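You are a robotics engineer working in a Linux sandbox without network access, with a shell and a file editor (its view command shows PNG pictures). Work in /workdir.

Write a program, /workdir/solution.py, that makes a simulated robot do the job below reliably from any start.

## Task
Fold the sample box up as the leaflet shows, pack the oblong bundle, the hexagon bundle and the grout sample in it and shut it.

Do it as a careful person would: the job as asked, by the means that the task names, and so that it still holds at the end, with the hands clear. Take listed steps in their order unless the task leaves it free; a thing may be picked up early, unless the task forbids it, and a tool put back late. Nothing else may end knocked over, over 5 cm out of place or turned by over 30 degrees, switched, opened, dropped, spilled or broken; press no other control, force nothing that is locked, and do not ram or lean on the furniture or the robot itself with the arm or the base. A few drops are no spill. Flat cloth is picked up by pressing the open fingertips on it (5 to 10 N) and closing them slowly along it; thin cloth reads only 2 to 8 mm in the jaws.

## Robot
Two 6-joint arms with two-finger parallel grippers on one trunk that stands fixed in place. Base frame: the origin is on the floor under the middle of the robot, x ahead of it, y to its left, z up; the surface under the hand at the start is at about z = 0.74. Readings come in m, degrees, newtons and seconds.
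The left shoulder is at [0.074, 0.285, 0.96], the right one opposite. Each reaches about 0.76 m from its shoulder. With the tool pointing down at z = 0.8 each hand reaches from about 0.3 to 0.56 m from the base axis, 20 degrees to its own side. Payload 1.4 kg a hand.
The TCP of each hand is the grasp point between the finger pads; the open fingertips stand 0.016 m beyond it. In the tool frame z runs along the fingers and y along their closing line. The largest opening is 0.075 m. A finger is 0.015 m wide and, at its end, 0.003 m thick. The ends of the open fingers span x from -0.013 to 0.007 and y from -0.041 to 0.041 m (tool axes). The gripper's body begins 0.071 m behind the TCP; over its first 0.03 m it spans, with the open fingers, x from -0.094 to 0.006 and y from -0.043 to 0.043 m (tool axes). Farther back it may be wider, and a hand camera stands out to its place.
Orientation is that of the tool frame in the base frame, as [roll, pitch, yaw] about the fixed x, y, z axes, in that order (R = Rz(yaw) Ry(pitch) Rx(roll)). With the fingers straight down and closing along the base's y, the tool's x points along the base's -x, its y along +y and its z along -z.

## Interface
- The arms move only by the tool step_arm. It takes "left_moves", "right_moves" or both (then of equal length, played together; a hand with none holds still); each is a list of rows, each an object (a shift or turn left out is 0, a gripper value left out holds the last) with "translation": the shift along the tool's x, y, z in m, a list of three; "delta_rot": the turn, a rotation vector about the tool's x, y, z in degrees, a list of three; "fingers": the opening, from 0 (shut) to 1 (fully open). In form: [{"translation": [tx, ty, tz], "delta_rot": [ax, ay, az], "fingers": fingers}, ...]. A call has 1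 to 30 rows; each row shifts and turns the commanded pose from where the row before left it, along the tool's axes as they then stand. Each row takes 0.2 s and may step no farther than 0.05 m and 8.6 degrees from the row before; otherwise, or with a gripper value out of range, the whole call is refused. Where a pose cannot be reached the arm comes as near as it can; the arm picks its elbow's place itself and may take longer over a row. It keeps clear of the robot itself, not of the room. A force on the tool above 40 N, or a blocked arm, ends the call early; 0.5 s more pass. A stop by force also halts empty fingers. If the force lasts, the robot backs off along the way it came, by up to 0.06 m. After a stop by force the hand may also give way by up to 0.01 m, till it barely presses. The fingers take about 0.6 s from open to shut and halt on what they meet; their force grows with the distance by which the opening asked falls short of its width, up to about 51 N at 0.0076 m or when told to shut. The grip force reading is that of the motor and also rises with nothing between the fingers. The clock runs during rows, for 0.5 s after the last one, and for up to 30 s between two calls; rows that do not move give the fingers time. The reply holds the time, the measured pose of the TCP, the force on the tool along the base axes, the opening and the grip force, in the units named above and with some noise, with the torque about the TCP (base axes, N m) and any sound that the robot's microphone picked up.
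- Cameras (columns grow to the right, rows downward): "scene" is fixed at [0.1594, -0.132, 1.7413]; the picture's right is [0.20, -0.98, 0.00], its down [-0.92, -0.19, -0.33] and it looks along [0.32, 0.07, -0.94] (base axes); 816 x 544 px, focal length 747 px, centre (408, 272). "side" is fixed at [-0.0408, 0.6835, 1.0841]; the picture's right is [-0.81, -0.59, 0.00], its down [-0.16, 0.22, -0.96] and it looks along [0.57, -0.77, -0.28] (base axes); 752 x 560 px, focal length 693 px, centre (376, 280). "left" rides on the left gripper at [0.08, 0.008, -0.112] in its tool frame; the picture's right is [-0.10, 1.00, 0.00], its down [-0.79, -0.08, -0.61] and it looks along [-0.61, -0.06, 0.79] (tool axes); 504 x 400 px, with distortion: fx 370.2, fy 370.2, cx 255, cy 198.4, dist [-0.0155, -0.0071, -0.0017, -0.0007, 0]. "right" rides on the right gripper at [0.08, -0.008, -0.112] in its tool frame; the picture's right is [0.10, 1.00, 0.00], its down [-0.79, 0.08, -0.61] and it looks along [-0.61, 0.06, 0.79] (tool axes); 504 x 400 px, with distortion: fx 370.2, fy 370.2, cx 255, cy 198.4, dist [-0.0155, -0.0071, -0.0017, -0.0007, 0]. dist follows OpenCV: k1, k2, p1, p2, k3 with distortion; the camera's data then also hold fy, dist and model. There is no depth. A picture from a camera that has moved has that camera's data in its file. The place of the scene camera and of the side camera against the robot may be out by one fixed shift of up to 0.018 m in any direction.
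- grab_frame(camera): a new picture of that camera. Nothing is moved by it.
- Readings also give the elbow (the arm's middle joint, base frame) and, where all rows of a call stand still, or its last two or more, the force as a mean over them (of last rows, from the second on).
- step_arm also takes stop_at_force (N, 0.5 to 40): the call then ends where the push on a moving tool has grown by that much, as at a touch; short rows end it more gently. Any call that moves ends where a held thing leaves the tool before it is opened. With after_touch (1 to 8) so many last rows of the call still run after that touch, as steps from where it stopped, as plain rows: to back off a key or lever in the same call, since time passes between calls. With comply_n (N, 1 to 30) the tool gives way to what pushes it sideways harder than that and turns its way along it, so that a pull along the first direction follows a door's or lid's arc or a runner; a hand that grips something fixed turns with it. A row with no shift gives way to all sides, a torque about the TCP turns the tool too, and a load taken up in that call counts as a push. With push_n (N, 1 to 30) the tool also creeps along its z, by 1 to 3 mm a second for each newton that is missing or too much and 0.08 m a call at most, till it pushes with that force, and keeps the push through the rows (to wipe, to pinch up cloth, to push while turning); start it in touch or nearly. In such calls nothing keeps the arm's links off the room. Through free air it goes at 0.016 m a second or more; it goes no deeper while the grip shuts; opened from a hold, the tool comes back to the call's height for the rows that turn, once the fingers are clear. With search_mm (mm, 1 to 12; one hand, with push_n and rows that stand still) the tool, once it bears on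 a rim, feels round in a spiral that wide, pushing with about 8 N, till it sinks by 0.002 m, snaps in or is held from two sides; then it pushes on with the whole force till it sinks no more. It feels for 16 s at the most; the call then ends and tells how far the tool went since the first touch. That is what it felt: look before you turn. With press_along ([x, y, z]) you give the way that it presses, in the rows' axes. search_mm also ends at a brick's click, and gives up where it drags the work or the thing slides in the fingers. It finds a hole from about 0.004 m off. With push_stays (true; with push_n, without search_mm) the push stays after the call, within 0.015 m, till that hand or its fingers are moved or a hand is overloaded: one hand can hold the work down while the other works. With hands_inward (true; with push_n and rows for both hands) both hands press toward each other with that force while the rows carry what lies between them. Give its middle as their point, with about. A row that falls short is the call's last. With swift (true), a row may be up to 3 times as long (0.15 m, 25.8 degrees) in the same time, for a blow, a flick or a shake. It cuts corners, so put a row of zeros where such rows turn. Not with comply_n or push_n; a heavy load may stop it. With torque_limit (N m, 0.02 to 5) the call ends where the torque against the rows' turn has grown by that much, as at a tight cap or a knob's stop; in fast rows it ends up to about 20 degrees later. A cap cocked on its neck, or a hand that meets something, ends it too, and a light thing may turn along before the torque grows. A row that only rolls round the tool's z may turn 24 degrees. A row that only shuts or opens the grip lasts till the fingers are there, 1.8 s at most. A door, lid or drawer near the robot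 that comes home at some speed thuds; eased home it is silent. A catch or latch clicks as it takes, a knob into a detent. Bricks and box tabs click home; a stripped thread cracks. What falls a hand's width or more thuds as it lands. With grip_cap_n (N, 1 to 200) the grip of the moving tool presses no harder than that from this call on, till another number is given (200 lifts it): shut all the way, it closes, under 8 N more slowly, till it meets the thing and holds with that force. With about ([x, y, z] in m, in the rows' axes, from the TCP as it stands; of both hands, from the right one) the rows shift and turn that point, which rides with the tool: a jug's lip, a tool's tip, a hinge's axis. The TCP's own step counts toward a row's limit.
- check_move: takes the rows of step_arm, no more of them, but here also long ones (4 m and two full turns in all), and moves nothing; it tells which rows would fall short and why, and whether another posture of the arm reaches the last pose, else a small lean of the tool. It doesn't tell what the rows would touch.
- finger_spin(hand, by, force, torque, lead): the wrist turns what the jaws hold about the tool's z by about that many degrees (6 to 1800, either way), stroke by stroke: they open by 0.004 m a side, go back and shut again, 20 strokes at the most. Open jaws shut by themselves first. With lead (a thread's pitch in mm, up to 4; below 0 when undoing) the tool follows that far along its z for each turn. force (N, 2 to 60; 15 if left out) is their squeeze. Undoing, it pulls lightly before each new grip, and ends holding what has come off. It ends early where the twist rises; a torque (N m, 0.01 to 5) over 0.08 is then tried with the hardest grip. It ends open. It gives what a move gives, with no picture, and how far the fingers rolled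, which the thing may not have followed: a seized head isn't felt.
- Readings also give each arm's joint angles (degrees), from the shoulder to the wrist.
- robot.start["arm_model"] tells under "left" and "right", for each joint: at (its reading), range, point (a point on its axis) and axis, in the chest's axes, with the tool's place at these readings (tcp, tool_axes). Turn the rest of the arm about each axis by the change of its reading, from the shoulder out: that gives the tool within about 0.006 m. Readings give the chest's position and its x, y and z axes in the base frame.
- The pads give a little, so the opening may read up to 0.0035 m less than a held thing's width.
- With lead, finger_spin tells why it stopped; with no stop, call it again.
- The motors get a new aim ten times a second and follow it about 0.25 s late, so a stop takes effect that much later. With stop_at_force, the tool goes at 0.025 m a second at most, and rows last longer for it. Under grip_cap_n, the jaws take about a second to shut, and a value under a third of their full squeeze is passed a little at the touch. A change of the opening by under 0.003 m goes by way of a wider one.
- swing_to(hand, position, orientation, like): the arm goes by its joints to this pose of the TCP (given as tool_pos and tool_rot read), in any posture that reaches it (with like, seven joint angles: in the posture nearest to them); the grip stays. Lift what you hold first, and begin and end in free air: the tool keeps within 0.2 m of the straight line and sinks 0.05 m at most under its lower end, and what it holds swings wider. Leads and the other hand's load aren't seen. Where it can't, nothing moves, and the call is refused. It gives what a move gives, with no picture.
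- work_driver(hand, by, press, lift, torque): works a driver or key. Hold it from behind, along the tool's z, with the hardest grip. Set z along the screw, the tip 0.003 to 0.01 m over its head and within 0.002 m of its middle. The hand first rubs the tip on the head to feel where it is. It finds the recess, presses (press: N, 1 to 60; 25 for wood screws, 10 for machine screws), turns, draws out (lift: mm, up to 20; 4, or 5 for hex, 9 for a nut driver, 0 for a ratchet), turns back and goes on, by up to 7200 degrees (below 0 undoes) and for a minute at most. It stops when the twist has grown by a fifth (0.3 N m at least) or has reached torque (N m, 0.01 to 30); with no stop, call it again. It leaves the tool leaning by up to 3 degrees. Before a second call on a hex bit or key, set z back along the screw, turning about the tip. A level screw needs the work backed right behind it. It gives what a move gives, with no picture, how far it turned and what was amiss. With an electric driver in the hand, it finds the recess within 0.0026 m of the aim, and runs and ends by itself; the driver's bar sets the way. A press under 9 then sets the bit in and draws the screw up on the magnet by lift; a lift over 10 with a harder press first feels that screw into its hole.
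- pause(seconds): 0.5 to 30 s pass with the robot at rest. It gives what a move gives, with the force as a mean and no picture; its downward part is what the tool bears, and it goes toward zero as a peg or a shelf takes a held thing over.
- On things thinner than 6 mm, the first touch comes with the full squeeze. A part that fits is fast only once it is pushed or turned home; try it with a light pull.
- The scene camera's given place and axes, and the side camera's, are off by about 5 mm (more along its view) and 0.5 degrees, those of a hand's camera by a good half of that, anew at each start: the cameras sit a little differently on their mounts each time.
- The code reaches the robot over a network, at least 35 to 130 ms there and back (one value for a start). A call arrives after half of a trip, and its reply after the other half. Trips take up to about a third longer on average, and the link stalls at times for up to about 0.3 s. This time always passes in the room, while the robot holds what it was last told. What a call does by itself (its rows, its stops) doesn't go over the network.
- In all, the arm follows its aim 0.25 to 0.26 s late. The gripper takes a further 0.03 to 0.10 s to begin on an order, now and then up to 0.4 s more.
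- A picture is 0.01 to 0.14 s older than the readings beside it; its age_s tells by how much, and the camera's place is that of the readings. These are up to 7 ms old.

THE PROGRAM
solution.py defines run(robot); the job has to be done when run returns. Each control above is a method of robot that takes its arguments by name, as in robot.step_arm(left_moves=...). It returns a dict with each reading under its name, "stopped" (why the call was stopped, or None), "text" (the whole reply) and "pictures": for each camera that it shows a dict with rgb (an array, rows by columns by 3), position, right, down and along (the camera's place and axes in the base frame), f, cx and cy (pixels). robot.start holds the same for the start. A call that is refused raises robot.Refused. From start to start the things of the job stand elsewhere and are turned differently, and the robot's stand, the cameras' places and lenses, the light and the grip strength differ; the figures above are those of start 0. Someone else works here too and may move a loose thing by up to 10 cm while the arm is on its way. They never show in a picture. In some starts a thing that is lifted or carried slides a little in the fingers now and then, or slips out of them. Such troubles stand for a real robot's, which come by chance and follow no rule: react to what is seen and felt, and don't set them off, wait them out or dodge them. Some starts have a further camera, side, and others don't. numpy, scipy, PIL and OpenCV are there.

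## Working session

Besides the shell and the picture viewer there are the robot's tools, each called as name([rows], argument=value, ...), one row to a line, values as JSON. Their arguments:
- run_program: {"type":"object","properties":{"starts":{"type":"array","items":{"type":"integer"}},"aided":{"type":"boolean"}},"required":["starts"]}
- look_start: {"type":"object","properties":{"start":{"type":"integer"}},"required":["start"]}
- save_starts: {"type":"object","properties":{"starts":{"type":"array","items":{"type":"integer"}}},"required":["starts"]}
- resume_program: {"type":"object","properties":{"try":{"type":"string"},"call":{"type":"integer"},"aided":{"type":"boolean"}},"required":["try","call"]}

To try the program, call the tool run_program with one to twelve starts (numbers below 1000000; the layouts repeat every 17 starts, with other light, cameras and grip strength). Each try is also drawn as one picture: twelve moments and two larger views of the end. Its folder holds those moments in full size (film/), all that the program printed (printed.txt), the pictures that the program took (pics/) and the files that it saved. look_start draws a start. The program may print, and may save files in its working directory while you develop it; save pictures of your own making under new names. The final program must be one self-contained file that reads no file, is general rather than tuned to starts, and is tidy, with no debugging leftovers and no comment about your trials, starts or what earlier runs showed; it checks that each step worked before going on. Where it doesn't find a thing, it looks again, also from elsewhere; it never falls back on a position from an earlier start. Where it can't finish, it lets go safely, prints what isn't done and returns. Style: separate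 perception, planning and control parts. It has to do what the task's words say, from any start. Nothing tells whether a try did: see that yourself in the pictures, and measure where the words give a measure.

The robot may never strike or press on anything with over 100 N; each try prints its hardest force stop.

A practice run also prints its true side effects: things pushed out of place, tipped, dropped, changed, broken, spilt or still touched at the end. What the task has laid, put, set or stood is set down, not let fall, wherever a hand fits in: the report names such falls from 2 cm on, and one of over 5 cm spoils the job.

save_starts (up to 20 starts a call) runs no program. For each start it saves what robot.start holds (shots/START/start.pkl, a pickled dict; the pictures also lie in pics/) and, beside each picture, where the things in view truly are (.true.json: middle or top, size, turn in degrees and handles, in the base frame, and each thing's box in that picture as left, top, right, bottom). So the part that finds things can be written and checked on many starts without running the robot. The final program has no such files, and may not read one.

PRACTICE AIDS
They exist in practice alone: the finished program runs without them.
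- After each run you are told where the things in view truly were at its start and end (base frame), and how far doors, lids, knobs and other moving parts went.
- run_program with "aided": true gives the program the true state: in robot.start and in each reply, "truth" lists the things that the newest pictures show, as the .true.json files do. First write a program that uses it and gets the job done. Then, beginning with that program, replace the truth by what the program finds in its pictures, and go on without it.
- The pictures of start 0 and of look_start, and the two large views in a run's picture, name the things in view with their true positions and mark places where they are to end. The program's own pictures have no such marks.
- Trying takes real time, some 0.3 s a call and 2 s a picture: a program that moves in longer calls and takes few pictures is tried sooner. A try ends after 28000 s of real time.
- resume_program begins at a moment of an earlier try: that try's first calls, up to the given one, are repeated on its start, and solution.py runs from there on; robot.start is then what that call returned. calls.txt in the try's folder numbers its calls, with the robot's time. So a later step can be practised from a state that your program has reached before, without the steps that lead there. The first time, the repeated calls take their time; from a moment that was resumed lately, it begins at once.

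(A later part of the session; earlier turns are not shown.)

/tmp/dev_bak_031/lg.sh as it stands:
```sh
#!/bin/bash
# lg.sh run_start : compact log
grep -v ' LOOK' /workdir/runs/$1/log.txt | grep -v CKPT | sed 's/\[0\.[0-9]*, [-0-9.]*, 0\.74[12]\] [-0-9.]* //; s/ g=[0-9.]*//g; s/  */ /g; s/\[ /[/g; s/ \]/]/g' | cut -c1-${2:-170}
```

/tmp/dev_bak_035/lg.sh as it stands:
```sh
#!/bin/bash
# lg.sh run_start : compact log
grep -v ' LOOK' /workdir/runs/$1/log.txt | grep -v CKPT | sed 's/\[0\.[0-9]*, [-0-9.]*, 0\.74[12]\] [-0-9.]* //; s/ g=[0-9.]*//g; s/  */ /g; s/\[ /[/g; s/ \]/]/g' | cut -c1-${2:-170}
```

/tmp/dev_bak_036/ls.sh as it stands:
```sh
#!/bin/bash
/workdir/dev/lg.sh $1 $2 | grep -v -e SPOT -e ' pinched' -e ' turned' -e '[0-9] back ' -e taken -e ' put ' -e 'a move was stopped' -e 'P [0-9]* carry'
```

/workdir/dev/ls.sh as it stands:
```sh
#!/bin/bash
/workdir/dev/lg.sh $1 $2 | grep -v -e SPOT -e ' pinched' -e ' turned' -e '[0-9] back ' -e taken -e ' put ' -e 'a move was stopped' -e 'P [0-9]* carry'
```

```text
truly, at the start (base frame, m): sample box middle [0.431, -0.001, 0.741], turned 9.0 degrees; oblong bundle middle [0.42, -0.293, 0.75], turned 106.0 degrees; sample box inside top [0.43, 0.001, 0.743], turned 9.0 degrees; hexagon bundle middle [0.314, -0.195, 0.75], turned 2.0 degrees; grout sample middle [0.696, -0.176, 0.755], turned 122.0 degrees; sample box left front ear middle [0.333, -0.126, 0.741], turned to -0.0 degrees (shut 90.0, open 0.0); sample box inner wall middle [0.457, -0.163, 0.741], turned to -0.0 degrees (shut 90.0, open 0.0); sample box left back ear middle [0.298, 0.086, 0.741], turned to 0.0 degrees (shut 90.0, open 0.0); sample box wall top middle [0.453, -0.135, 0.741], turned to -0.0 degrees (shut 90.0, open 0.0); sample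 box front wall middle [0.448, -0.106, 0.741], turned to -0.0 degrees (shut 90.0, open 0.0); sample box left side middle [0.315, -0.02, 0.741], turned to 0.0 degrees (shut 90.0, open 0.0); sample box left lid wing middle [0.291, 0.192, 0.741], turned to 0.0 degrees (shut 90.0, open 0.0); sample box back wall middle [0.413, 0.105, 0.741], turned to -0.0 degrees (shut 90.0, open 0.0); sample box lid middle [0.397, 0.206, 0.741], turned to 0.0 degrees (shut 90.0, open 0.0); sample box right front ear middle [0.564, -0.088, 0.741], turned to -0.0 degrees (shut 90.0, open 0.0); sample box lid flap middle [0.381, 0.302, 0.741], turned to 0.0 degrees (shut 90.0, open 0.0)
truly, at the end (base frame, m): sample box middle [0.429, 0.001, 0.741], turned 9.0 degrees; oblong bundle middle [0.398, -0.338, 0.751], turned -39.0 degrees; sample box inside top [0.429, 0.002, 0.743], turned 9.0 degrees; hexagon bundle middle [0.485, -0.428, 0.75], turned 40.0 degrees; grout sample middle [0.696, -0.176, 0.755], turned 122.0 degrees; sample box left side middle [0.329, -0.016, 0.765], turned to 66.9 degrees (shut 90.0, open 0.0); sample box left front ear middle [0.347, -0.122, 0.765], turned to -0.0 degrees (shut 90.0, open 0.0); sample box front wall middle [0.447, -0.105, 0.742], turned to 0.2 degrees (shut 90.0, open 0.0); sample box wall top middle [0.451, -0.134, 0.742], turned to -0.0 degrees (shut 90.0, open 0.0); sample box right front ear middle [0.562, -0.087, 0.742], turned to 0.2 degrees (shut 90.0, open 0.0); sample box inner wall middle [0.456, -0.162, 0.742], turned to -0.0 degrees (shut 90.0, open 0.0); sample box right side middle [0.545, 0.019, 0.742], turned to 0.1 degrees (shut 90.0, open 0.0); sample box left back ear middle [0.312, 0.089, 0.765], turned to 0.2 degrees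 (shut 90.0, open 0.0); sample box back wall middle [0.412, 0.106, 0.742], turned to 0.0 degrees (shut 90.0, open 0.0); sample box right back ear middle [0.528, 0.125, 0.742], turned to 0.2 degrees (shut 90.0, open 0.0); sample box left lid wing middle [0.29, 0.193, 0.742], turned to 0.0 degrees (shut 90.0, open 0.0)
truly, parts that move: sample box left front ear turns from 90 (shut) to 0 (open) degrees: -0 at the start, -0 to -0 on the way, -0 at the end; sample box inner wall turns from 90 (shut) to 0 (open) degrees: -0 at the start, -0 to -0 on the way, -0 at the end; sample box left back ear turns from 90 (shut) to 0 (open) degrees: 0 at the start, 0 to 0.3 on the way, 0.2 at the end; sample box wall top turns from 90 (shut) to 0 (open) degrees: -0 at the start, -0 to -0 on the way, -0 at the end; sample box front wall turns from 90 (shut) to 0 (open) degrees: -0 at the start, -0 to 0.3 on the way, 0.2 at the end; sample box left side turns from 90 (shut) to 0 (open) degrees: 0 at the start, 0 to 115.2 on the way, 66.9 at the end; sample box left lid wing turns from 90 (shut) to 0 (open) degrees: 0 at the start, 0 to 0 on the way, 0 at the end; sample box back wall turns from 90 (shut) to 0 (open) degrees: -0 at the start, -0 to 0.3 on the way, 0 at the end

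start 34: the program ran to its end; ended at 880 s after 621 calls; force stops 1, the hardest at 40 N; side effects: sample box front is still touched; sample box roll is still touched; sample box inner is still touched; picture: runs/037_start34/film.png
truly, at the start (base frame, m): sample box middle [0.415, -0.011, 0.741], turned 27.0 degrees; oblong bundle middle [0.444, -0.365, 0.75], turned -12.0 degrees; sample box inside top [0.415, -0.009, 0.743], turned 27.0 degrees; hexagon bundle middle [0.358, -0.232, 0.75], turned 76.0 degrees; grout sample middle [0.57, -0.247, 0.755], turned -47.0 degrees; sample box left back ear middle [0.263, 0.033, 0.741], turned to 0.0 degrees (shut 90.0, open 0.0); sample box left side middle [0.311, -0.063, 0.741], turned to 0.0 degrees (shut 90.0, open 0.0); sample box back wall middle [0.368, 0.085, 0.741], turned to -0.0 degrees (shut 90.0, open 0.0); sample box left lid wing middle [0.225, 0.132, 0.741], turned to 0.0 degrees (shut 90.0, open 0.0); sample box lid middle [0.322, 0.177, 0.741], turned to -0.0 degrees (shut 90.0, open 0.0); sample box left front ear middle [0.359, -0.159, 0.741], turned to -0.0 degrees (shut 90.0, open 0.0); sample box front wall middle [0.463, -0.107, 0.741], turned to -0.0 degrees (shut 90.0, open 0.0); sample box right back ear middle [0.472, 0.137, 0.741], turned to 0.0 degrees (shut 90.0, open 0.0); sample box right side middle [0.52, 0.042, 0.741], turned to 0.0 degrees (shut 90.0, open 0.0); sample box wall top middle [0.476, -0.132, 0.741], turned to -0.0 degrees (shut 90.0, open 0.0); sample box lid flap middle [0.278, 0.264, 0.741], turned to 0.0 degrees (shut 90.0, open 0.0)
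truly, at the end (base frame, m): sample box middle [0.364, -0.003, 0.776], turned 11.0 degrees; oblong bundle middle [0.444, -0.365, 0.75], turned -12.0 degrees; sample box inside top [0.364, -0.001, 0.777], turned 11.0 degrees; hexagon bundle middle [0.361, -0.46, 0.75], turned 79.0 degrees; grout sample middle [0.558, -0.397, 0.755], turned -35.0 degrees; sample box left front ear middle [0.315, -0.084, 0.822], turned to 87.8 degrees (shut 90.0, open 0.0); sample box front wall middle [0.381, -0.091, 0.82], turned to 50.2 degrees (shut 90.0, open 0.0); sample box inner wall middle [0.379, -0.078, 0.851], turned to 95.9 degrees (shut 90.0, open 0.0); sample box wall top middle [0.383, -0.102, 0.846], turned to 17.2 degrees (shut 90.0, open 0.0); sample box left back ear middle [0.286, 0.067, 0.782], turned to 87.8 degrees (shut 90.0, open 0.0); sample box back wall middle [0.345, 0.099, 0.753], turned to 8.1 degrees (shut 90.0, open 0.0); sample box right back ear middle [0.413, 0.091, 0.782], turned to 88.0 degrees (shut 90.0, open 0.0); sample box left side middle [0.272, -0.014, 0.802], turned to 88.1 degrees (shut 90.0, open 0.0); sample box right side middle [0.455, 0.021, 0.8], turned to 85.5 degrees (shut 90.0, open 0.0); sample box right front ear middle [0.441, -0.06, 0.823], turned to 86.3 degrees (shut 90.0, open 0.0); sample box lid middle [0.326, 0.199, 0.747], turned to 4.2 degrees (shut 90.0, open 0.0)
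truly, parts that move: sample box left back ear turns from 90 (shut) to 0 (open) degrees: 0 at the start, -29.1 to 149.6 on the way, 87.8 at the end; sample box left side turns from 90 (shut) to 0 (open) degrees: 0 at the start, 0 to 147.1 on the way, 88.1 at the end; sample box back wall turns from 90 (shut) to 0 (open) degrees: -0 at the start, -1.6 to 17.6 on the way, 8.1 at the end; sample box left lid wing turns from 90 (shut) to 0 (open) degrees: 0 at the start, 0 to 0.2 on the way, 0.1 at the end; sample box lid turns from 90 (shut) to 0 (open) degrees: -0 at the start, -0.8 to 4.3 on the way, 4.2 at the end; sample box left front ear turns from 90 (shut) to 0 (open) degrees: -0 at the start, -29.1 to 150.2 on the way, 87.8 at the end; sample box front wall turns from 90 (shut) to 0 (open) degrees: -0 at the start, -0.8 to 90.5 on the way, 50.2 at the end; sample box right back ear turns from 90 (shut) to 0 (open) degrees: 0 at the start, -18.2 to 150 on the way, 88 at the end

start 47: the program ran to its end; ended at 1450 s after 856 calls; force stops 0; side effects: none; picture: runs/037_start47/film.png
truly, at the start (base frame, m): sample box middle [0.439, -0.007, 0.741], turned 19.0 degrees; oblong bundle middle [0.417, -0.363, 0.75], turned 164.0 degrees; sample box inside top [0.438, -0.006, 0.743], turned 19.0 degrees; hexagon bundle middle [0.395, -0.261, 0.75], turned 23.0 degrees; grout sample middle [0.685, -0.225, 0.755], turned 172.0 degrees; sample box left back ear middle [0.293, 0.056, 0.741], turned to 0.0 degrees (shut 90.0, open 0.0); sample box left side middle [0.328, -0.045, 0.741], turned to 0.0 degrees (shut 90.0, open 0.0); sample box back wall middle [0.404, 0.094, 0.741], turned to -0.0 degrees (shut 90.0, open 0.0);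 sample box left lid wing middle [0.269, 0.159, 0.741], turned to 0.0 degrees (shut 90.0, open 0.0); sample box left front ear middle [0.363, -0.147, 0.741], turned to -0.0 degrees (shut 90.0, open 0.0); sample box inner wall middle [0.492, -0.163, 0.741], turned to -0.0 degrees (shut 90.0, open 0.0); sample box lid middle [0.371, 0.191, 0.741], turned to -0.0 degrees (shut 90.0, open 0.0); sample box wall top middle [0.483, -0.136, 0.741], turned to -0.0 degrees (shut 90.0, open 0.0); sample box front wall middle [0.473, -0.109, 0.741], turned to -0.0 degrees (shut 90.0, open 0.0); sample box right back ear middle [0.515, 0.132, 0.741], turned to 0.0 degrees (shut 90.0, open 0.0); sample box right side middle [0.549, 0.031, 0.741], turned to 0.0 degrees (shut 90.0, open 0.0)
truly, at the end (base frame, m): sample box middle [0.396, 0.002, 0.741], turned 3.0 degrees; oblong bundle middle [0.417, -0.363, 0.75], turned 164.0 degrees; sample box inside top [0.396, 0.004, 0.743], turned 3.0 degrees; hexagon bundle middle [0.399, -0.457, 0.75], turned 84.0 degrees; grout sample middle [0.685, -0.225, 0.755], turned 172.0 degrees; sample box wall top middle [0.399, -0.076, 0.793], turned to 83.7 degrees (shut 90.0, open 0.0); sample box right front ear middle [0.462, -0.073, 0.768], turned to 89.6 degrees (shut 90.0, open 0.0); sample box inner wall middle [0.399, -0.072, 0.768], turned to 95.4 degrees (shut 90.0, open 0.0); sample box right side middle [0.488, 0.007, 0.767], turned to 88.9 degrees (shut 90.0, open 0.0); sample box lid flap middle [0.384, 0.272, 0.829], turned to 83.9 degrees (shut 90.0, open 0.0); sample box front wall middle [0.399, -0.079, 0.767], turned to 89.5 degrees (shut 90.0, open 0.0); sample box left lid wing middle [0.304, 0.198, 0.803], turned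 to 101.0 degrees (shut 90.0, open 0.0); sample box right back ear middle [0.456, 0.084, 0.768], turned to 88.0 degrees (shut 90.0, open 0.0); sample box left front ear middle [0.337, -0.079, 0.767], turned to 89.6 degrees (shut 90.0, open 0.0); sample box lid middle [0.387, 0.204, 0.783], turned to -0.6 degrees (shut 90.0, open 0.0); sample box left side middle [0.305, -0.002, 0.767], turned to 90.6 degrees (shut 90.0, open 0.0)
truly, parts that move: sample box left back ear turns from 90 (shut) to 0 (open) degrees: 0 at the start, -73.2 to 150.1 on the way, 87.8 at the end; sample box left side turns from 90 (shut) to 0 (open) degrees: 0 at the start, 0 to 159.3 on the way, 90.6 at the end; sample box back wall turns from 90 (shut) to 0 (open) degrees: -0 at the start, -2.2 to 19.5 on the way, 19.5 at the end; sample box left lid wing turns from 90 (shut) to 0 (open) degrees: 0 at the start, 0 to 169.1 on the way, 101 at the end; sample box left front ear turns from 90 (shut) to 0 (open) degrees: -0 at the start, -73.3 to 150.2 on the way, 89.6 at the end; sample box inner wall turns from 90 (shut) to 0 (open) degrees: -0 at the start, -0.1 to 137.3 on the way, 95.4 at the end; sample box lid turns from 90 (shut) to 0 (open) degrees: -0 at the start, -4.6 to 12.5 on the way, -0.6 at the end; sample box wall top turns from 90 (shut) to 0 (open) degrees: -0 at the start, -0.3 to 84.8 on the way, 83.7 at the end
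```

```bash
cd /workdir; cat dev/lg.sh; for s in 15 47; do echo "== $s"; dev/ls.sh 037_start$s 150 | sed -n '/DONE the front wall/,$p' | grep -v '^  *[0-9]* [0-9]*/[0-9]* at' | cut -c1-170; tail -3 runs/037_start$s/printed.txt; done
```

```text
#!/bin/bash
# lg.sh run_start [width] : compact log
grep -v -e ' LOOK' -e "\['hardest press" /workdir/runs/$1/log.txt | sed "s/, 'hardest press[^']*'//; s/array//g; s/\.\([] ]\)/\1/g; s/  */ /g; s/\[ /[/g; s/ \]/]/g; s/ tilt=/ t/g; s/ az=/ a/g; s/ x=/ x/g; s/ at=/ /g; s/ c=/ /g; s/miss=//g; s/ CHECK//; s/PLAN/P/; s/hand out of reach, approached as far as the arm can/OOR/; s/; the commanded pose is now the measured one//; s/ (the readings are from after the stop)//; s/the force on the tool passed its limit/FORCE/" | cut -c1-${2:-130}
== 15
DONE the front wall 450 t=874 front=32 top=3 inner=41 near=88 nfe=87 nbe=88 far=86 ffe=88 fbe=88
P 450 slide [35 -1 10] 1 0.00 r 0.00 [-122 -55 0] t1 a-180 x-90 | -
P 462 roll 0.58 r 0.24 -60.0 t22 a-87 x-180 | l 0.19 [-20 40 3] t12 a180 x-149
 >> 514 ['stopped in row 1 (right hand): the held thing left the tool']
 520 tucked far=89 front=90 inner=137 top=12 0 l: w=0.0 [5 -4 2] r: w=24.8 [2 -1 -4]
 523 closed far=90 front=91 inner=127 nfe=90 top=43 0 l: w=0.0 [5 -4 2] r: w=12.8 [2 -2 -7]
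 526 above far=89 front=90 inner=122 top=37 0 l: w=0.0 [5 -4 2] r: w=10.4 [2 -0 -10]
 529 borne far=90 front=90 inner=123 nfe=90 top=50 0 l: w=0.0 [5 -3 2] r: w=11.7 [2 -2 -14]
 532 squeezed far=90 front=91 inner=123 top=57 0 l: w=0.0 [5 -3 2] r: w=8.3 [3 -1 -13]
 535 borne far=88 ffe=90 front=90 inner=109 nfe=90 top=69 0 l: w=0.0 [5 -3 2] r: w=10.7 [5 -1 -10]
 538 squeezed far=88 front=90 inner=109 top=71 0 l: w=0.0 [5 -3 2] r: w=8.5 [5 0 -10]
 >> 539 ['heard: click, click']
 541 borne far=89 front=90 inner=91 nfe=90 top=88 2 l: w=0.0 [5 -3 2] r: w=10.6 [7 0 -4]
 544 squeezed far=89 front=90 inner=91 top=90 2 l: w=0.0 [5 -3 2] r: w=8.6 [7 1 -4]
DONE the inner wall 550 t=970 front=89 top=88 inner=90 near=89 nfe=89 nbe=88 far=89 ffe=89 fbe=88
P 550 slide [41 -4 20] 1 0.00 r 0.00 [-122 0 0] t0 a-180 x-90 | -
P 562 lift far wing 0.78 l 0.78 [62 200 3] t7 a74 x98 | -
 576 rolled 2 l: w=50.5 [15 -7 8]
 584 rolled 2 l: w=58.9 [10 -6 5]
P 588 far wing 0.89 l 0.29 200.0 t16 a23 x-110 | r 0.50 [-48 178 3] t24 a-90 x-55
 617 over fw=160 2 l: w=0.0 [-2 -7 1] r: w=0.0 [3 3 2]
DONE the far wing 624 t=1110 front=89 top=88 inner=90 near=89 nfe=89 nbe=88 far=89 ffe=89 fbe=88 fw=96
P 624 slide [43 -7 0] 1 0.00 l 0.00 [-122 55 0] t0 a-180 x90 | -
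P 638 lift near wing 0.06 l 0.06 [-62 248 3] t7 a106 x82 | -
 651 rolled 2 l: w=49.2 [-3 -2 8]
 657 rolled 2 l: w=53.3 [7 -4 5]
P 661 near wing 2.40 r 1.71 200.0 t32 a-90 x-36 | l 0.35 [48 225 3] t24 a120 x155
 689 over nw=171 2 l: w=0.0 [9 -4 3] r: w=0.0 [3 7 4]
DONE the near wing 696 t=1245 front=89 top=88 inner=90 near=89 nfe=89 nbe=88 nw=102 far=89 ffe=89 fbe=88 fw=96
P 696 lift flap 0.05 l 0.05 [-22 260 3] t7 a164 x-172 | -
 710 rolled 2 l: w=56.1 [8 -2 5]
P 714 flap 0.75 l 0.33 -45.0 t24 a112 x-158 | r 0.32 [-48 178 3] t12 a-120 x179
 731 over flap=66 2 l: w=0.1 [5 5 -1] r: w=0.0 [0 -0 1]
 754 over flap=172 2 l: w=0.1 [6 -7 2] r: w=0.0 [-0 -0 1]
DONE the flap 761 t=1342 front=89 top=88 inner=90 flap=103 near=89 nfe=89 nbe=88 nw=102 far=89 ffe=89 fbe=88 fw=96
P 761 slide [39 2 -10] 1 0.00 l 0.00 [-122 55 0] t0 a-180 x90 | -
 >> 762 ['left hand would fall short: row 14 (row 14: the arm would meet the other arm; short by 0.02 m and 7.0 degrees; no clear posture reaches the 
P 776 lid lift 1.48 l 0.17 [-45 308 0] t22 a-144 x176 | r 0.88 [40 -20 3] t12 a-90 x180
 790 lifted back=41 flap=94 lid=13 2 r: w=0.0 [-3 6 0]
P 797 lid lift 1.81 l 0.43 [-45 308 0] t21 a-149 x176 | r 0.18 [40 -20 3] t12 a-120 x-151
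 >> 806 ['left OOR: row 11 (row 11: the arm would meet the other arm; short by 0.014 m and 3.0 degrees)']
 >> 808 ['right OOR: row 6 (row 6: the arm would meet the other arm; short by 0.021 m and 0.0 degrees)']
DONE the back wall 811 t=1442 front=89 top=88 inner=90 back=10 flap=102 near=89 nfe=89 nbe=88 nw=102 far=89 ffe=89 fbe=87 fw=96
P 811 slide [41 -1 20] 1 0.00 l 0.00 [-122 0 0] t0 a-180 x90 | -
 861 over back=90 fbe=90 lid=11 2 r: w=0.0 [4 5 2]
 905 over back=90 lid=13 2 r: w=0.0 [1 3 2]
 949 over lid=13 2 r: w=0.0 [1 5 2]
 993 over lid=14 2 r: w=0.0 [0 3 1]
DONE the back wall 1000 t=1710 front=89 top=87 inner=91 back=11 flap=89 near=89 nfe=89 nbe=89 nw=102 far=89 ffe=89 fbe=89 fw=95
FAILURE the back wall
== 47
DONE the front wall 440 t=796 front=28 top=6 inner=33 near=89 nfe=88 nbe=88 far=87 ffe=88 fbe=88
P 440 roll 1.32 r 0.85 -60.0 t22 a-87 x-180 | l 0.12 [-20 40 3] t12 a180 x-149
 >> 486 ['stopped in row 2 (right hand): the held thing left the tool']
 492 tucked front=90 inner=137 top=15 0 l: w=0.2 [2 -1 2] r: w=25.6 [-0 -1 -1]
 495 closed far=90 front=90 inner=124 top=52 0 l: w=0.2 [2 -1 2] r: w=11.1 [-0 -1 -1]
 >> 496 ['stopped in row 2 (right hand): the held thing left the tool']
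 499 above far=90 front=90 inner=123 top=52 0 l: w=0.2 [1 -0 2] r: w=11.1 [1 -1 -3]
 502 borne far=90 front=90 inner=120 top=57 0 l: w=0.2 [1 -0 2] r: w=10.5 [1 -1 -7]
 505 squeezed far=90 front=90 inner=121 top=58 0 l: w=0.2 [1 -0 2] r: w=8.1 [1 -0 -7]
 >> 506 ['heard: click, click']
 508 borne front=90 inner=96 top=83 2 l: w=0.2 [1 -0 2] r: w=10.9 [3 -0 -1]
 511 squeezed front=90 inner=96 top=85 2 l: w=0.2 [1 -0 2] r: w=8.8 [3 1 -1]
DONE the inner wall 517 t=857 front=89 top=84 inner=94 near=90 nfe=89 nbe=88 far=89 ffe=89 fbe=88
P 517 slide [41 -4 20] 1 0.00 l 0.00 [-122 55 0] t0 a-0 x90 | -
P 530 lift far wing 0.85 l 0.85 [62 200 3] t7 a74 x98 | -
 543 rolled 2 l: w=49.5 [11 -5 8]
 >> 549 ['stopped in row 7 (left hand): the arm was blocked (hand on something outside)']
P 553 far wing 2.05 l 0.46 200.0 t16 a45 x135 | r 1.13 [-20 178 3] t12 a-150 x-31
 580 over fw=163 2 l: w=0.2 [-4 -2 2] r: w=0.1 [6 3 3]
DONE the far wing 587 t=993 front=89 top=84 inner=94 near=90 nfe=89 nbe=87 far=89 ffe=89 fbe=88 fw=97
P 587 slide [43 -7 0] 1 0.00 l 0.00 [-122 55 0] t1 a-0 x90 | -
P 601 lift near wing 0.06 l 0.06 [-62 248 3] t7 a106 x82 | -
 614 rolled 2 l: w=47.1 [-4 -0 7]
 622 rolled 2 l: w=48.7 [-3 -1 6]
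 632 rolled 2 l: w=48.8 [9 -4 5]
 640 rolled 2 l: w=49.1 [3 -4 5]
 650 rolled 2 l: w=48.3 [-1 -1 6]
P 654 near wing 1.54 r 0.62 200.0 t24 a-112 x-62 | l 0.66 [20 225 3] t24 a60 x-85
 682 over nw=168 2 l: w=0.0 [11 -0 2] r: w=0.1 [2 9 3]
DONE the near wing 689 t=1177 front=89 top=84 inner=94 near=90 nfe=89 nbe=88 nw=101 far=89 ffe=89 fbe=88 fw=97
P 689 lift flap 0.05 l 0.05 [-45 260 3] t7 a164 x-172 | -
 702 rolled 2 l: w=51.3 [9 -6 4]
P 706 flap 0.75 l 0.29 -45.0 t24 a112 x-158 | r 0.37 [-48 178 3] t12 a-120 x179
 724 over flap=65 2 l: w=0.0 [10 6 -1] r: w=0.1 [4 4 3]
 752 over flap=172 2 l: w=0.0 [11 -7 2] r: w=0.1 [4 3 3]
DONE the flap 759 t=1274 front=89 top=83 inner=94 flap=103 near=90 nfe=89 nbe=87 nw=101 far=88 ffe=89 fbe=88 fw=97
P 759 slide [39 -1 -0] 1 0.00 l 0.00 [-122 55 0] t1 a-0 x90 | -
P 773 lid lift 1.68 l 0.35 [0 308 0] t38 a-162 x170 | r 0.90 [40 -20 3] t12 a-90 x180
 786 lifted flap=92 lid=12 2 r: w=0.1 [2 8 3]
P 793 lid lift 2.05 l 0.49 [0 308 0] t28 a-162 x175 | r 1.14 [40 -20 3] t24 a-90 x-154
 807 lifted flap=84 lid=10 2 r: w=0.1 [4 4 4]
P 814 lid lift 1.64 l 0.55 [0 308 0] t36 a-178 x179 | r 0.66 [0 -20 3] t12 a-150 x149
 827 lifted flap=74 lid=9 2 r: w=0.1 [9 4 3]
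P 834 lid lift 0.99 l 0.27 [0 308 0] t27 a170 x-177 | r 0.30 [40 -20 3] t12 a-120 x-151
 848 lifted flap=66 lid=9 2 r: w=0.1 [4 2 3]
DONE the back wall 856 t=1447 front=89 top=83 inner=95 flap=83 near=90 nfe=89 nbe=87 nw=100 far=88 ffe=89 fbe=88 fw=97
FAILURE the back wall
```

```bash
cd /workdir; grep '^  *[0-9]* [0-9]*/[0-9]* at' runs/037_start15/log.txt | cut -c1-110 | sed -n '1~2p'; for s in 9 11 32 23; do echo "== $s"; dev/ls.sh 037_start$s 150 | sed -n '/DONE the far back ear/,$p' | cut -c1-150 | head -28; tail -3 runs/037_start$s/printed.txt; done
```

```text
   472 9/146 at -63 -139 47 FF [ 0.   0.2 -0. ] miss 3 -0 3 w43 | 33 3 42 88 86
   476 27/146 at -62 -126 59 FF [-0.   0.3  0.5] miss 2 1 1 w43 | 45 4 42 88 86
   480 45/146 at -60 -112 72 FF [-0.   0.6  0.5] miss -0 1 -0 w43 | 55 5 45 88 86
   484 63/146 at -59 -94 76 FF [-0.   1.5 -0.2] miss -1 1 0 w43 | 66 6 51 88 86
   488 81/146 at -59 -73 75 FF [-0.   2.8 -1.6] miss -1 -2 2 w43 | 81 7 54 88 86
   492 97/146 at -59 -59 67 FF [-0.   2.9 -4.8] miss -1 -3 2 w43 | 90 10 64 88 86
   496 112/146 at -59 -59 48 FF [-0.1 -0.3 -6.9] miss -1 3 8 w44 | 83 14 108 88 86
   500 115/146 at -59 -58 47 FF [-0.2  0.1 -4.4] miss -1 1 5 w43 | 83 12 109 88 86
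   504 128/146 at -61 -56 42 FF [-0.2 -1.  -0.7] miss 1 1 -1 w34 | 86 9 121 88 88
   508 137/146 at -62 -56 38 FF [-0.4 -0.8 -0.3] miss 2 1 -7 w29 | 88 10 126 88 88
   512 146/146 at -62 -57 30 FF [-0.5  0.1 -1.3] miss 2 -2 -6 w28 | 90 11 136 88 88
   517 146/146 at -62 -58 27 FF [-0.7  0.3 -3.4] miss 2 -1 -4 w25 | 90 12 137 89 89
== 9
DONE the far back ear 330 t=643 near=90 nfe=89 nbe=88 far=87 ffe=88 fbe=88
DONE the near front ear 331 t=643 near=90 nfe=89 nbe=88 far=87 ffe=88 fbe=88
DONE the far front ear 332 t=643 near=90 nfe=89 nbe=88 far=87 ffe=88 fbe=88
P 332 lift front 2.33 r 2.33 [15 -120 3] t31 a177 x170 | -
 >> 342 ["right OOR: row 8 (row 8: the arm would meet the robot's body; short by 0.017 m and 3.0 degrees)"]
P 345 slide [35 2 -10] 1 0.07 r 0.07 [-122 0 0] t9 a89 x-90 | -
P 358 lift front 3.38 r 3.38 [15 -120 3] t30 a170 x163 | -
 >> 359 ["right hand would fall short: row 1 (row 1: the arm would meet the robot's body; short by 0.019 m and 6.0 degrees; another posture of the arm
 >> 360 ["right hand would fall short: row 1 (row 1: the arm would meet the robot's body; short by 0.012 m and 3.0 degrees; another posture of the arm
 >> 361 ["right hand would fall short: row 1 (row 1: the arm would meet the robot's body; short by 0.011 m and 3.0 degrees; another posture of the arm
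 >> 362 ["right hand would fall short: row 1, 2, 3 (row 1: the arm would meet the robot's body; short by 0.031 m and 9.0 degrees; another posture of t
 >> 363 ["right hand would fall short: row 1 (row 1: the arm would meet the robot's body; short by 0.005 m and 1.0 degrees; another posture of the arm
 >> 364 ["right hand would fall short: row 1 (row 1: the arm would meet the robot's body; short by 0.017 m and 5.0 degrees; another posture of the arm
the front wall: no free way
 >> 365 ["right OOR: row 3 (row 3: the arm would meet the robot's body; short by 0.02 m and 6.0 degrees)"]
P 367 slide [37 2 -0] 1 0.13 r 0.13 [-122 0 0] t18 a-84 x-91 | -
 >> 376 ['stopped in row 4 (right hand): FORCE at 40 N']
P 379 slide [39 -1 40] 1 0.21 r 0.21 [-122 0 0] t18 a-88 x-90 | -
P 391 slide [35 2 0] 1 0.21 r 0.21 [-122 0 0] t18 a-85 x-91 | -
P 403 lift front 4.21 r 4.21 [15 -120 3] t31 a-177 x176 | -
 >> 414 ["right OOR: row 7 (row 7: the arm would meet the robot's body; short by 0.01 m and 2.0 degrees)"]
DONE the front wall 418 t=827 near=88 nfe=89 nbe=87 far=86 ffe=87 fbe=88
FAILURE the front wall
== 11
DONE the far back ear 322 t=621 near=90 nfe=88 nbe=88 far=87 ffe=88 fbe=88
DONE the near front ear 323 t=621 near=90 nfe=88 nbe=88 far=87 ffe=88 fbe=88
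DONE the far front ear 324 t=621 near=90 nfe=88 nbe=88 far=87 ffe=88 fbe=88
P 324 lift front 2.26 r 2.26 [15 -120 3] t31 a177 x170 | -
 >> 335 ["right OOR: row 8 (row 8: the arm would meet the robot's body; short by 0.008 m and 2.0 degrees)"]
P 338 slide [35 -4 -10] 1 0.12 r 0.12 [-122 -55 0] t1 a-0 x-90 | -
P 351 lift front 3.39 r 3.39 [15 -120 3] t30 a170 x163 | -
 >> 352 ["right hand would fall short: row 1 (row 1: the arm would meet the robot's body; short by 0.021 m and 6.0 degrees; another posture of the arm
 >> 353 ["right hand would fall short: row 1, 2 (row 1: the arm would meet the robot's body; short by 0.021 m and 7.0 degrees; another posture of the 
 >> 354 ["right hand would fall short: row 1 (row 1: the arm would meet the robot's body; short by 0.01 m and 3.0 degrees; another posture of the arm 
 >> 355 ["right hand would fall short: row 1 (row 1: the arm would meet the robot's body; short by 0.013 m and 3.0 degrees; another posture of the arm
 >> 356 ["right hand would fall short: row 1 (row 1: the arm would meet the robot's body; short by 0.023 m and 7.0 degrees; another posture of the arm
 >> 357 ["right hand would fall short: row 1 (row 1: the arm would meet the robot's body; short by 0.013 m and 4.0 degrees; another posture of the arm
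the front wall: no free way
 >> 358 ["right OOR: row 2 (row 2: the arm would meet the robot's body; short by 0.019 m and 5.0 degrees)"]
P 360 slide [37 5 -10] 1 0.13 r 0.13 [-122 0 0] t18 a-84 x-91 | -
P 372 lift front 2.80 r 2.80 [15 -120 3] t31 a-177 x176 | -
 >> 381 ["right OOR: row 8 (row 8: the arm would meet the robot's body; short by 0.015 m and 3.0 degrees)"]
P 384 slide [37 5 30] 1 0.19 r 0.19 [-122 -55 0] t9 a-84 x-90 | -
P 397 lift front 3.91 r 3.91 [15 -120 3] t31 a177 x170 | -
 >> 408 ['stopped in row 6 (right hand): FORCE at 43 N']
DONE the front wall 412 t=815 near=91 nfe=88 nbe=88 far=87 ffe=87 fbe=88
FAILURE the front wall
== 32
DONE the far back ear 335 t=662 near=89 nfe=88 nbe=88 far=85 ffe=88 fbe=89
DONE the near front ear 336 t=662 near=89 nfe=88 nbe=88 far=85 ffe=88 fbe=89
DONE the far front ear 337 t=662 near=89 nfe=88 nbe=88 far=85 ffe=88 fbe=89
P 337 lift front 2.46 r 2.46 [0 -120 3] t19 a-173 x177 | -
 >> 347 ["right OOR: row 6 (row 6: the arm would meet the robot's body; short by 0.008 m and 2.0 degrees)"]
P 350 slide [35 -1 30] 1 0.22 r 0.22 [-122 -55 0] t1 a-180 x-90 | -
P 363 lift front 3.47 r 3.47 [15 -120 3] t31 a177 x170 | -
 >> 374 ['stopped in row 2 (right hand): FORCE at 42 N']
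P 377 slide [35 2 20] 1 0.13 r 0.13 [-122 0 0] t18 a-96 x-89 | -
P 390 lift front 2.80 r 2.80 [15 -120 3] t31 a177 x170 | -
 403 rolled 0 r: w=48.3 [9 -4 11]
 410 rolled 0 r: w=46.7 [10 -1 12]
 420 rolled 0 r: w=47.2 [10 -1 13]
 428 rolled 0 r: w=47.4 [11 -2 12]
 >> 436 ['stopped in row 9 (right hand): the arm was blocked (hand on something outside)']
P 439 slide [35 -4 10] 1 0.19 r 0.19 [-122 -55 0] t9 a-98 x-90 | -
P 452 lift front 1.77 r 1.77 [0 -120 3] t19 a-179 x171 | -
 465 rolled 0 r: w=47.3 [11 -4 9]
 473 rolled 0 r: w=47.0 [12 -1 9]
 483 rolled 0 r: w=47.0 [12 -3 9]
 490 rolled 0 r: w=46.8 [12 -4 9]
 499 rolled 0 r: w=51.8 [12 2 7]
P 503 lift front 3.36 r 3.36 [15 -120 3] t31 a-177 x176 | -
 >> 514 ["right OOR: row 8 (row 8: the arm would meet the robot's body; short by 0.019 m and 4.0 degrees)"]
DONE the front wall 518 t=1002 near=88 nfe=88 nbe=87 far=85 ffe=88 fbe=88
FAILURE the front wall
== 23
DONE the far back ear 288 t=545 near=88 nfe=88 nbe=88 far=88 ffe=88 fbe=88
DONE the near front ear 289 t=545 near=88 nfe=88 nbe=88 far=88 ffe=88 fbe=88
DONE the far front ear 290 t=545 near=88 nfe=88 nbe=88 far=88 ffe=88 fbe=88
P 290 lift front 2.35 r 2.35 [15 -120 3] t31 a177 x170 | -
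 >> 300 ["right OOR: row 8 (row 8: the arm would meet the robot's body; short by 0.017 m and 3.0 degrees)"]
P 303 slide [35 2 -10] 1 0.07 r 0.07 [-122 0 0] t9 a103 x-90 | -
P 316 lift front inf - | -
the front wall: no way to lift the front
 >> 317 ["right OOR: row 3 (row 3: the arm would meet the robot's body; short by 0.023 m and 6.0 degrees)"]
P 319 slide [39 2 -10] 1 0.13 r 0.13 [-122 0 0] t18 a-98 x-89 | -
P 332 lift front 2.74 r 2.74 [15 -120 3] t31 a-177 x176 | -
 >> 343 ["right OOR: row 7 (row 7: the arm would meet the robot's body; short by 0.008 m and 2.0 degrees)"]
P 346 slide [35 2 -0] 1 0.19 r 0.19 [-122 -55 0] t9 a-105 x-90 | -
P 359 lift front 1.85 r 1.85 [0 -120 3] t19 a-179 x171 | -
 >> 360 ["right hand would fall short: row 1 (row 1: the arm would meet the robot's body; short by 0.011 m and 3.0 degrees; another posture of the arm
 >> 361 ["right hand would fall short: row 1, 2, 3, 4, 5, 6, 7 (row 1: the arm would meet the robot's body; short by 0.019 m and 5.0 degrees; another 
 >> 362 ["right hand would fall short: row 1 (row 1: the arm would meet the robot's body; short by 0.011 m and 3.0 degrees; another posture of the arm
 >> 363 ["right hand would fall short: row 1 (row 1: the arm would meet the robot's body; short by 0.011 m and 3.0 degrees; another posture of the arm
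 >> 365 ["stopped in row 3 (right hand): the arm was blocked (arm near the robot's body)"]
DONE the front wall 369 t=729 near=87 nfe=88 nbe=88 far=89 ffe=88 fbe=81
FAILURE the front wall
```

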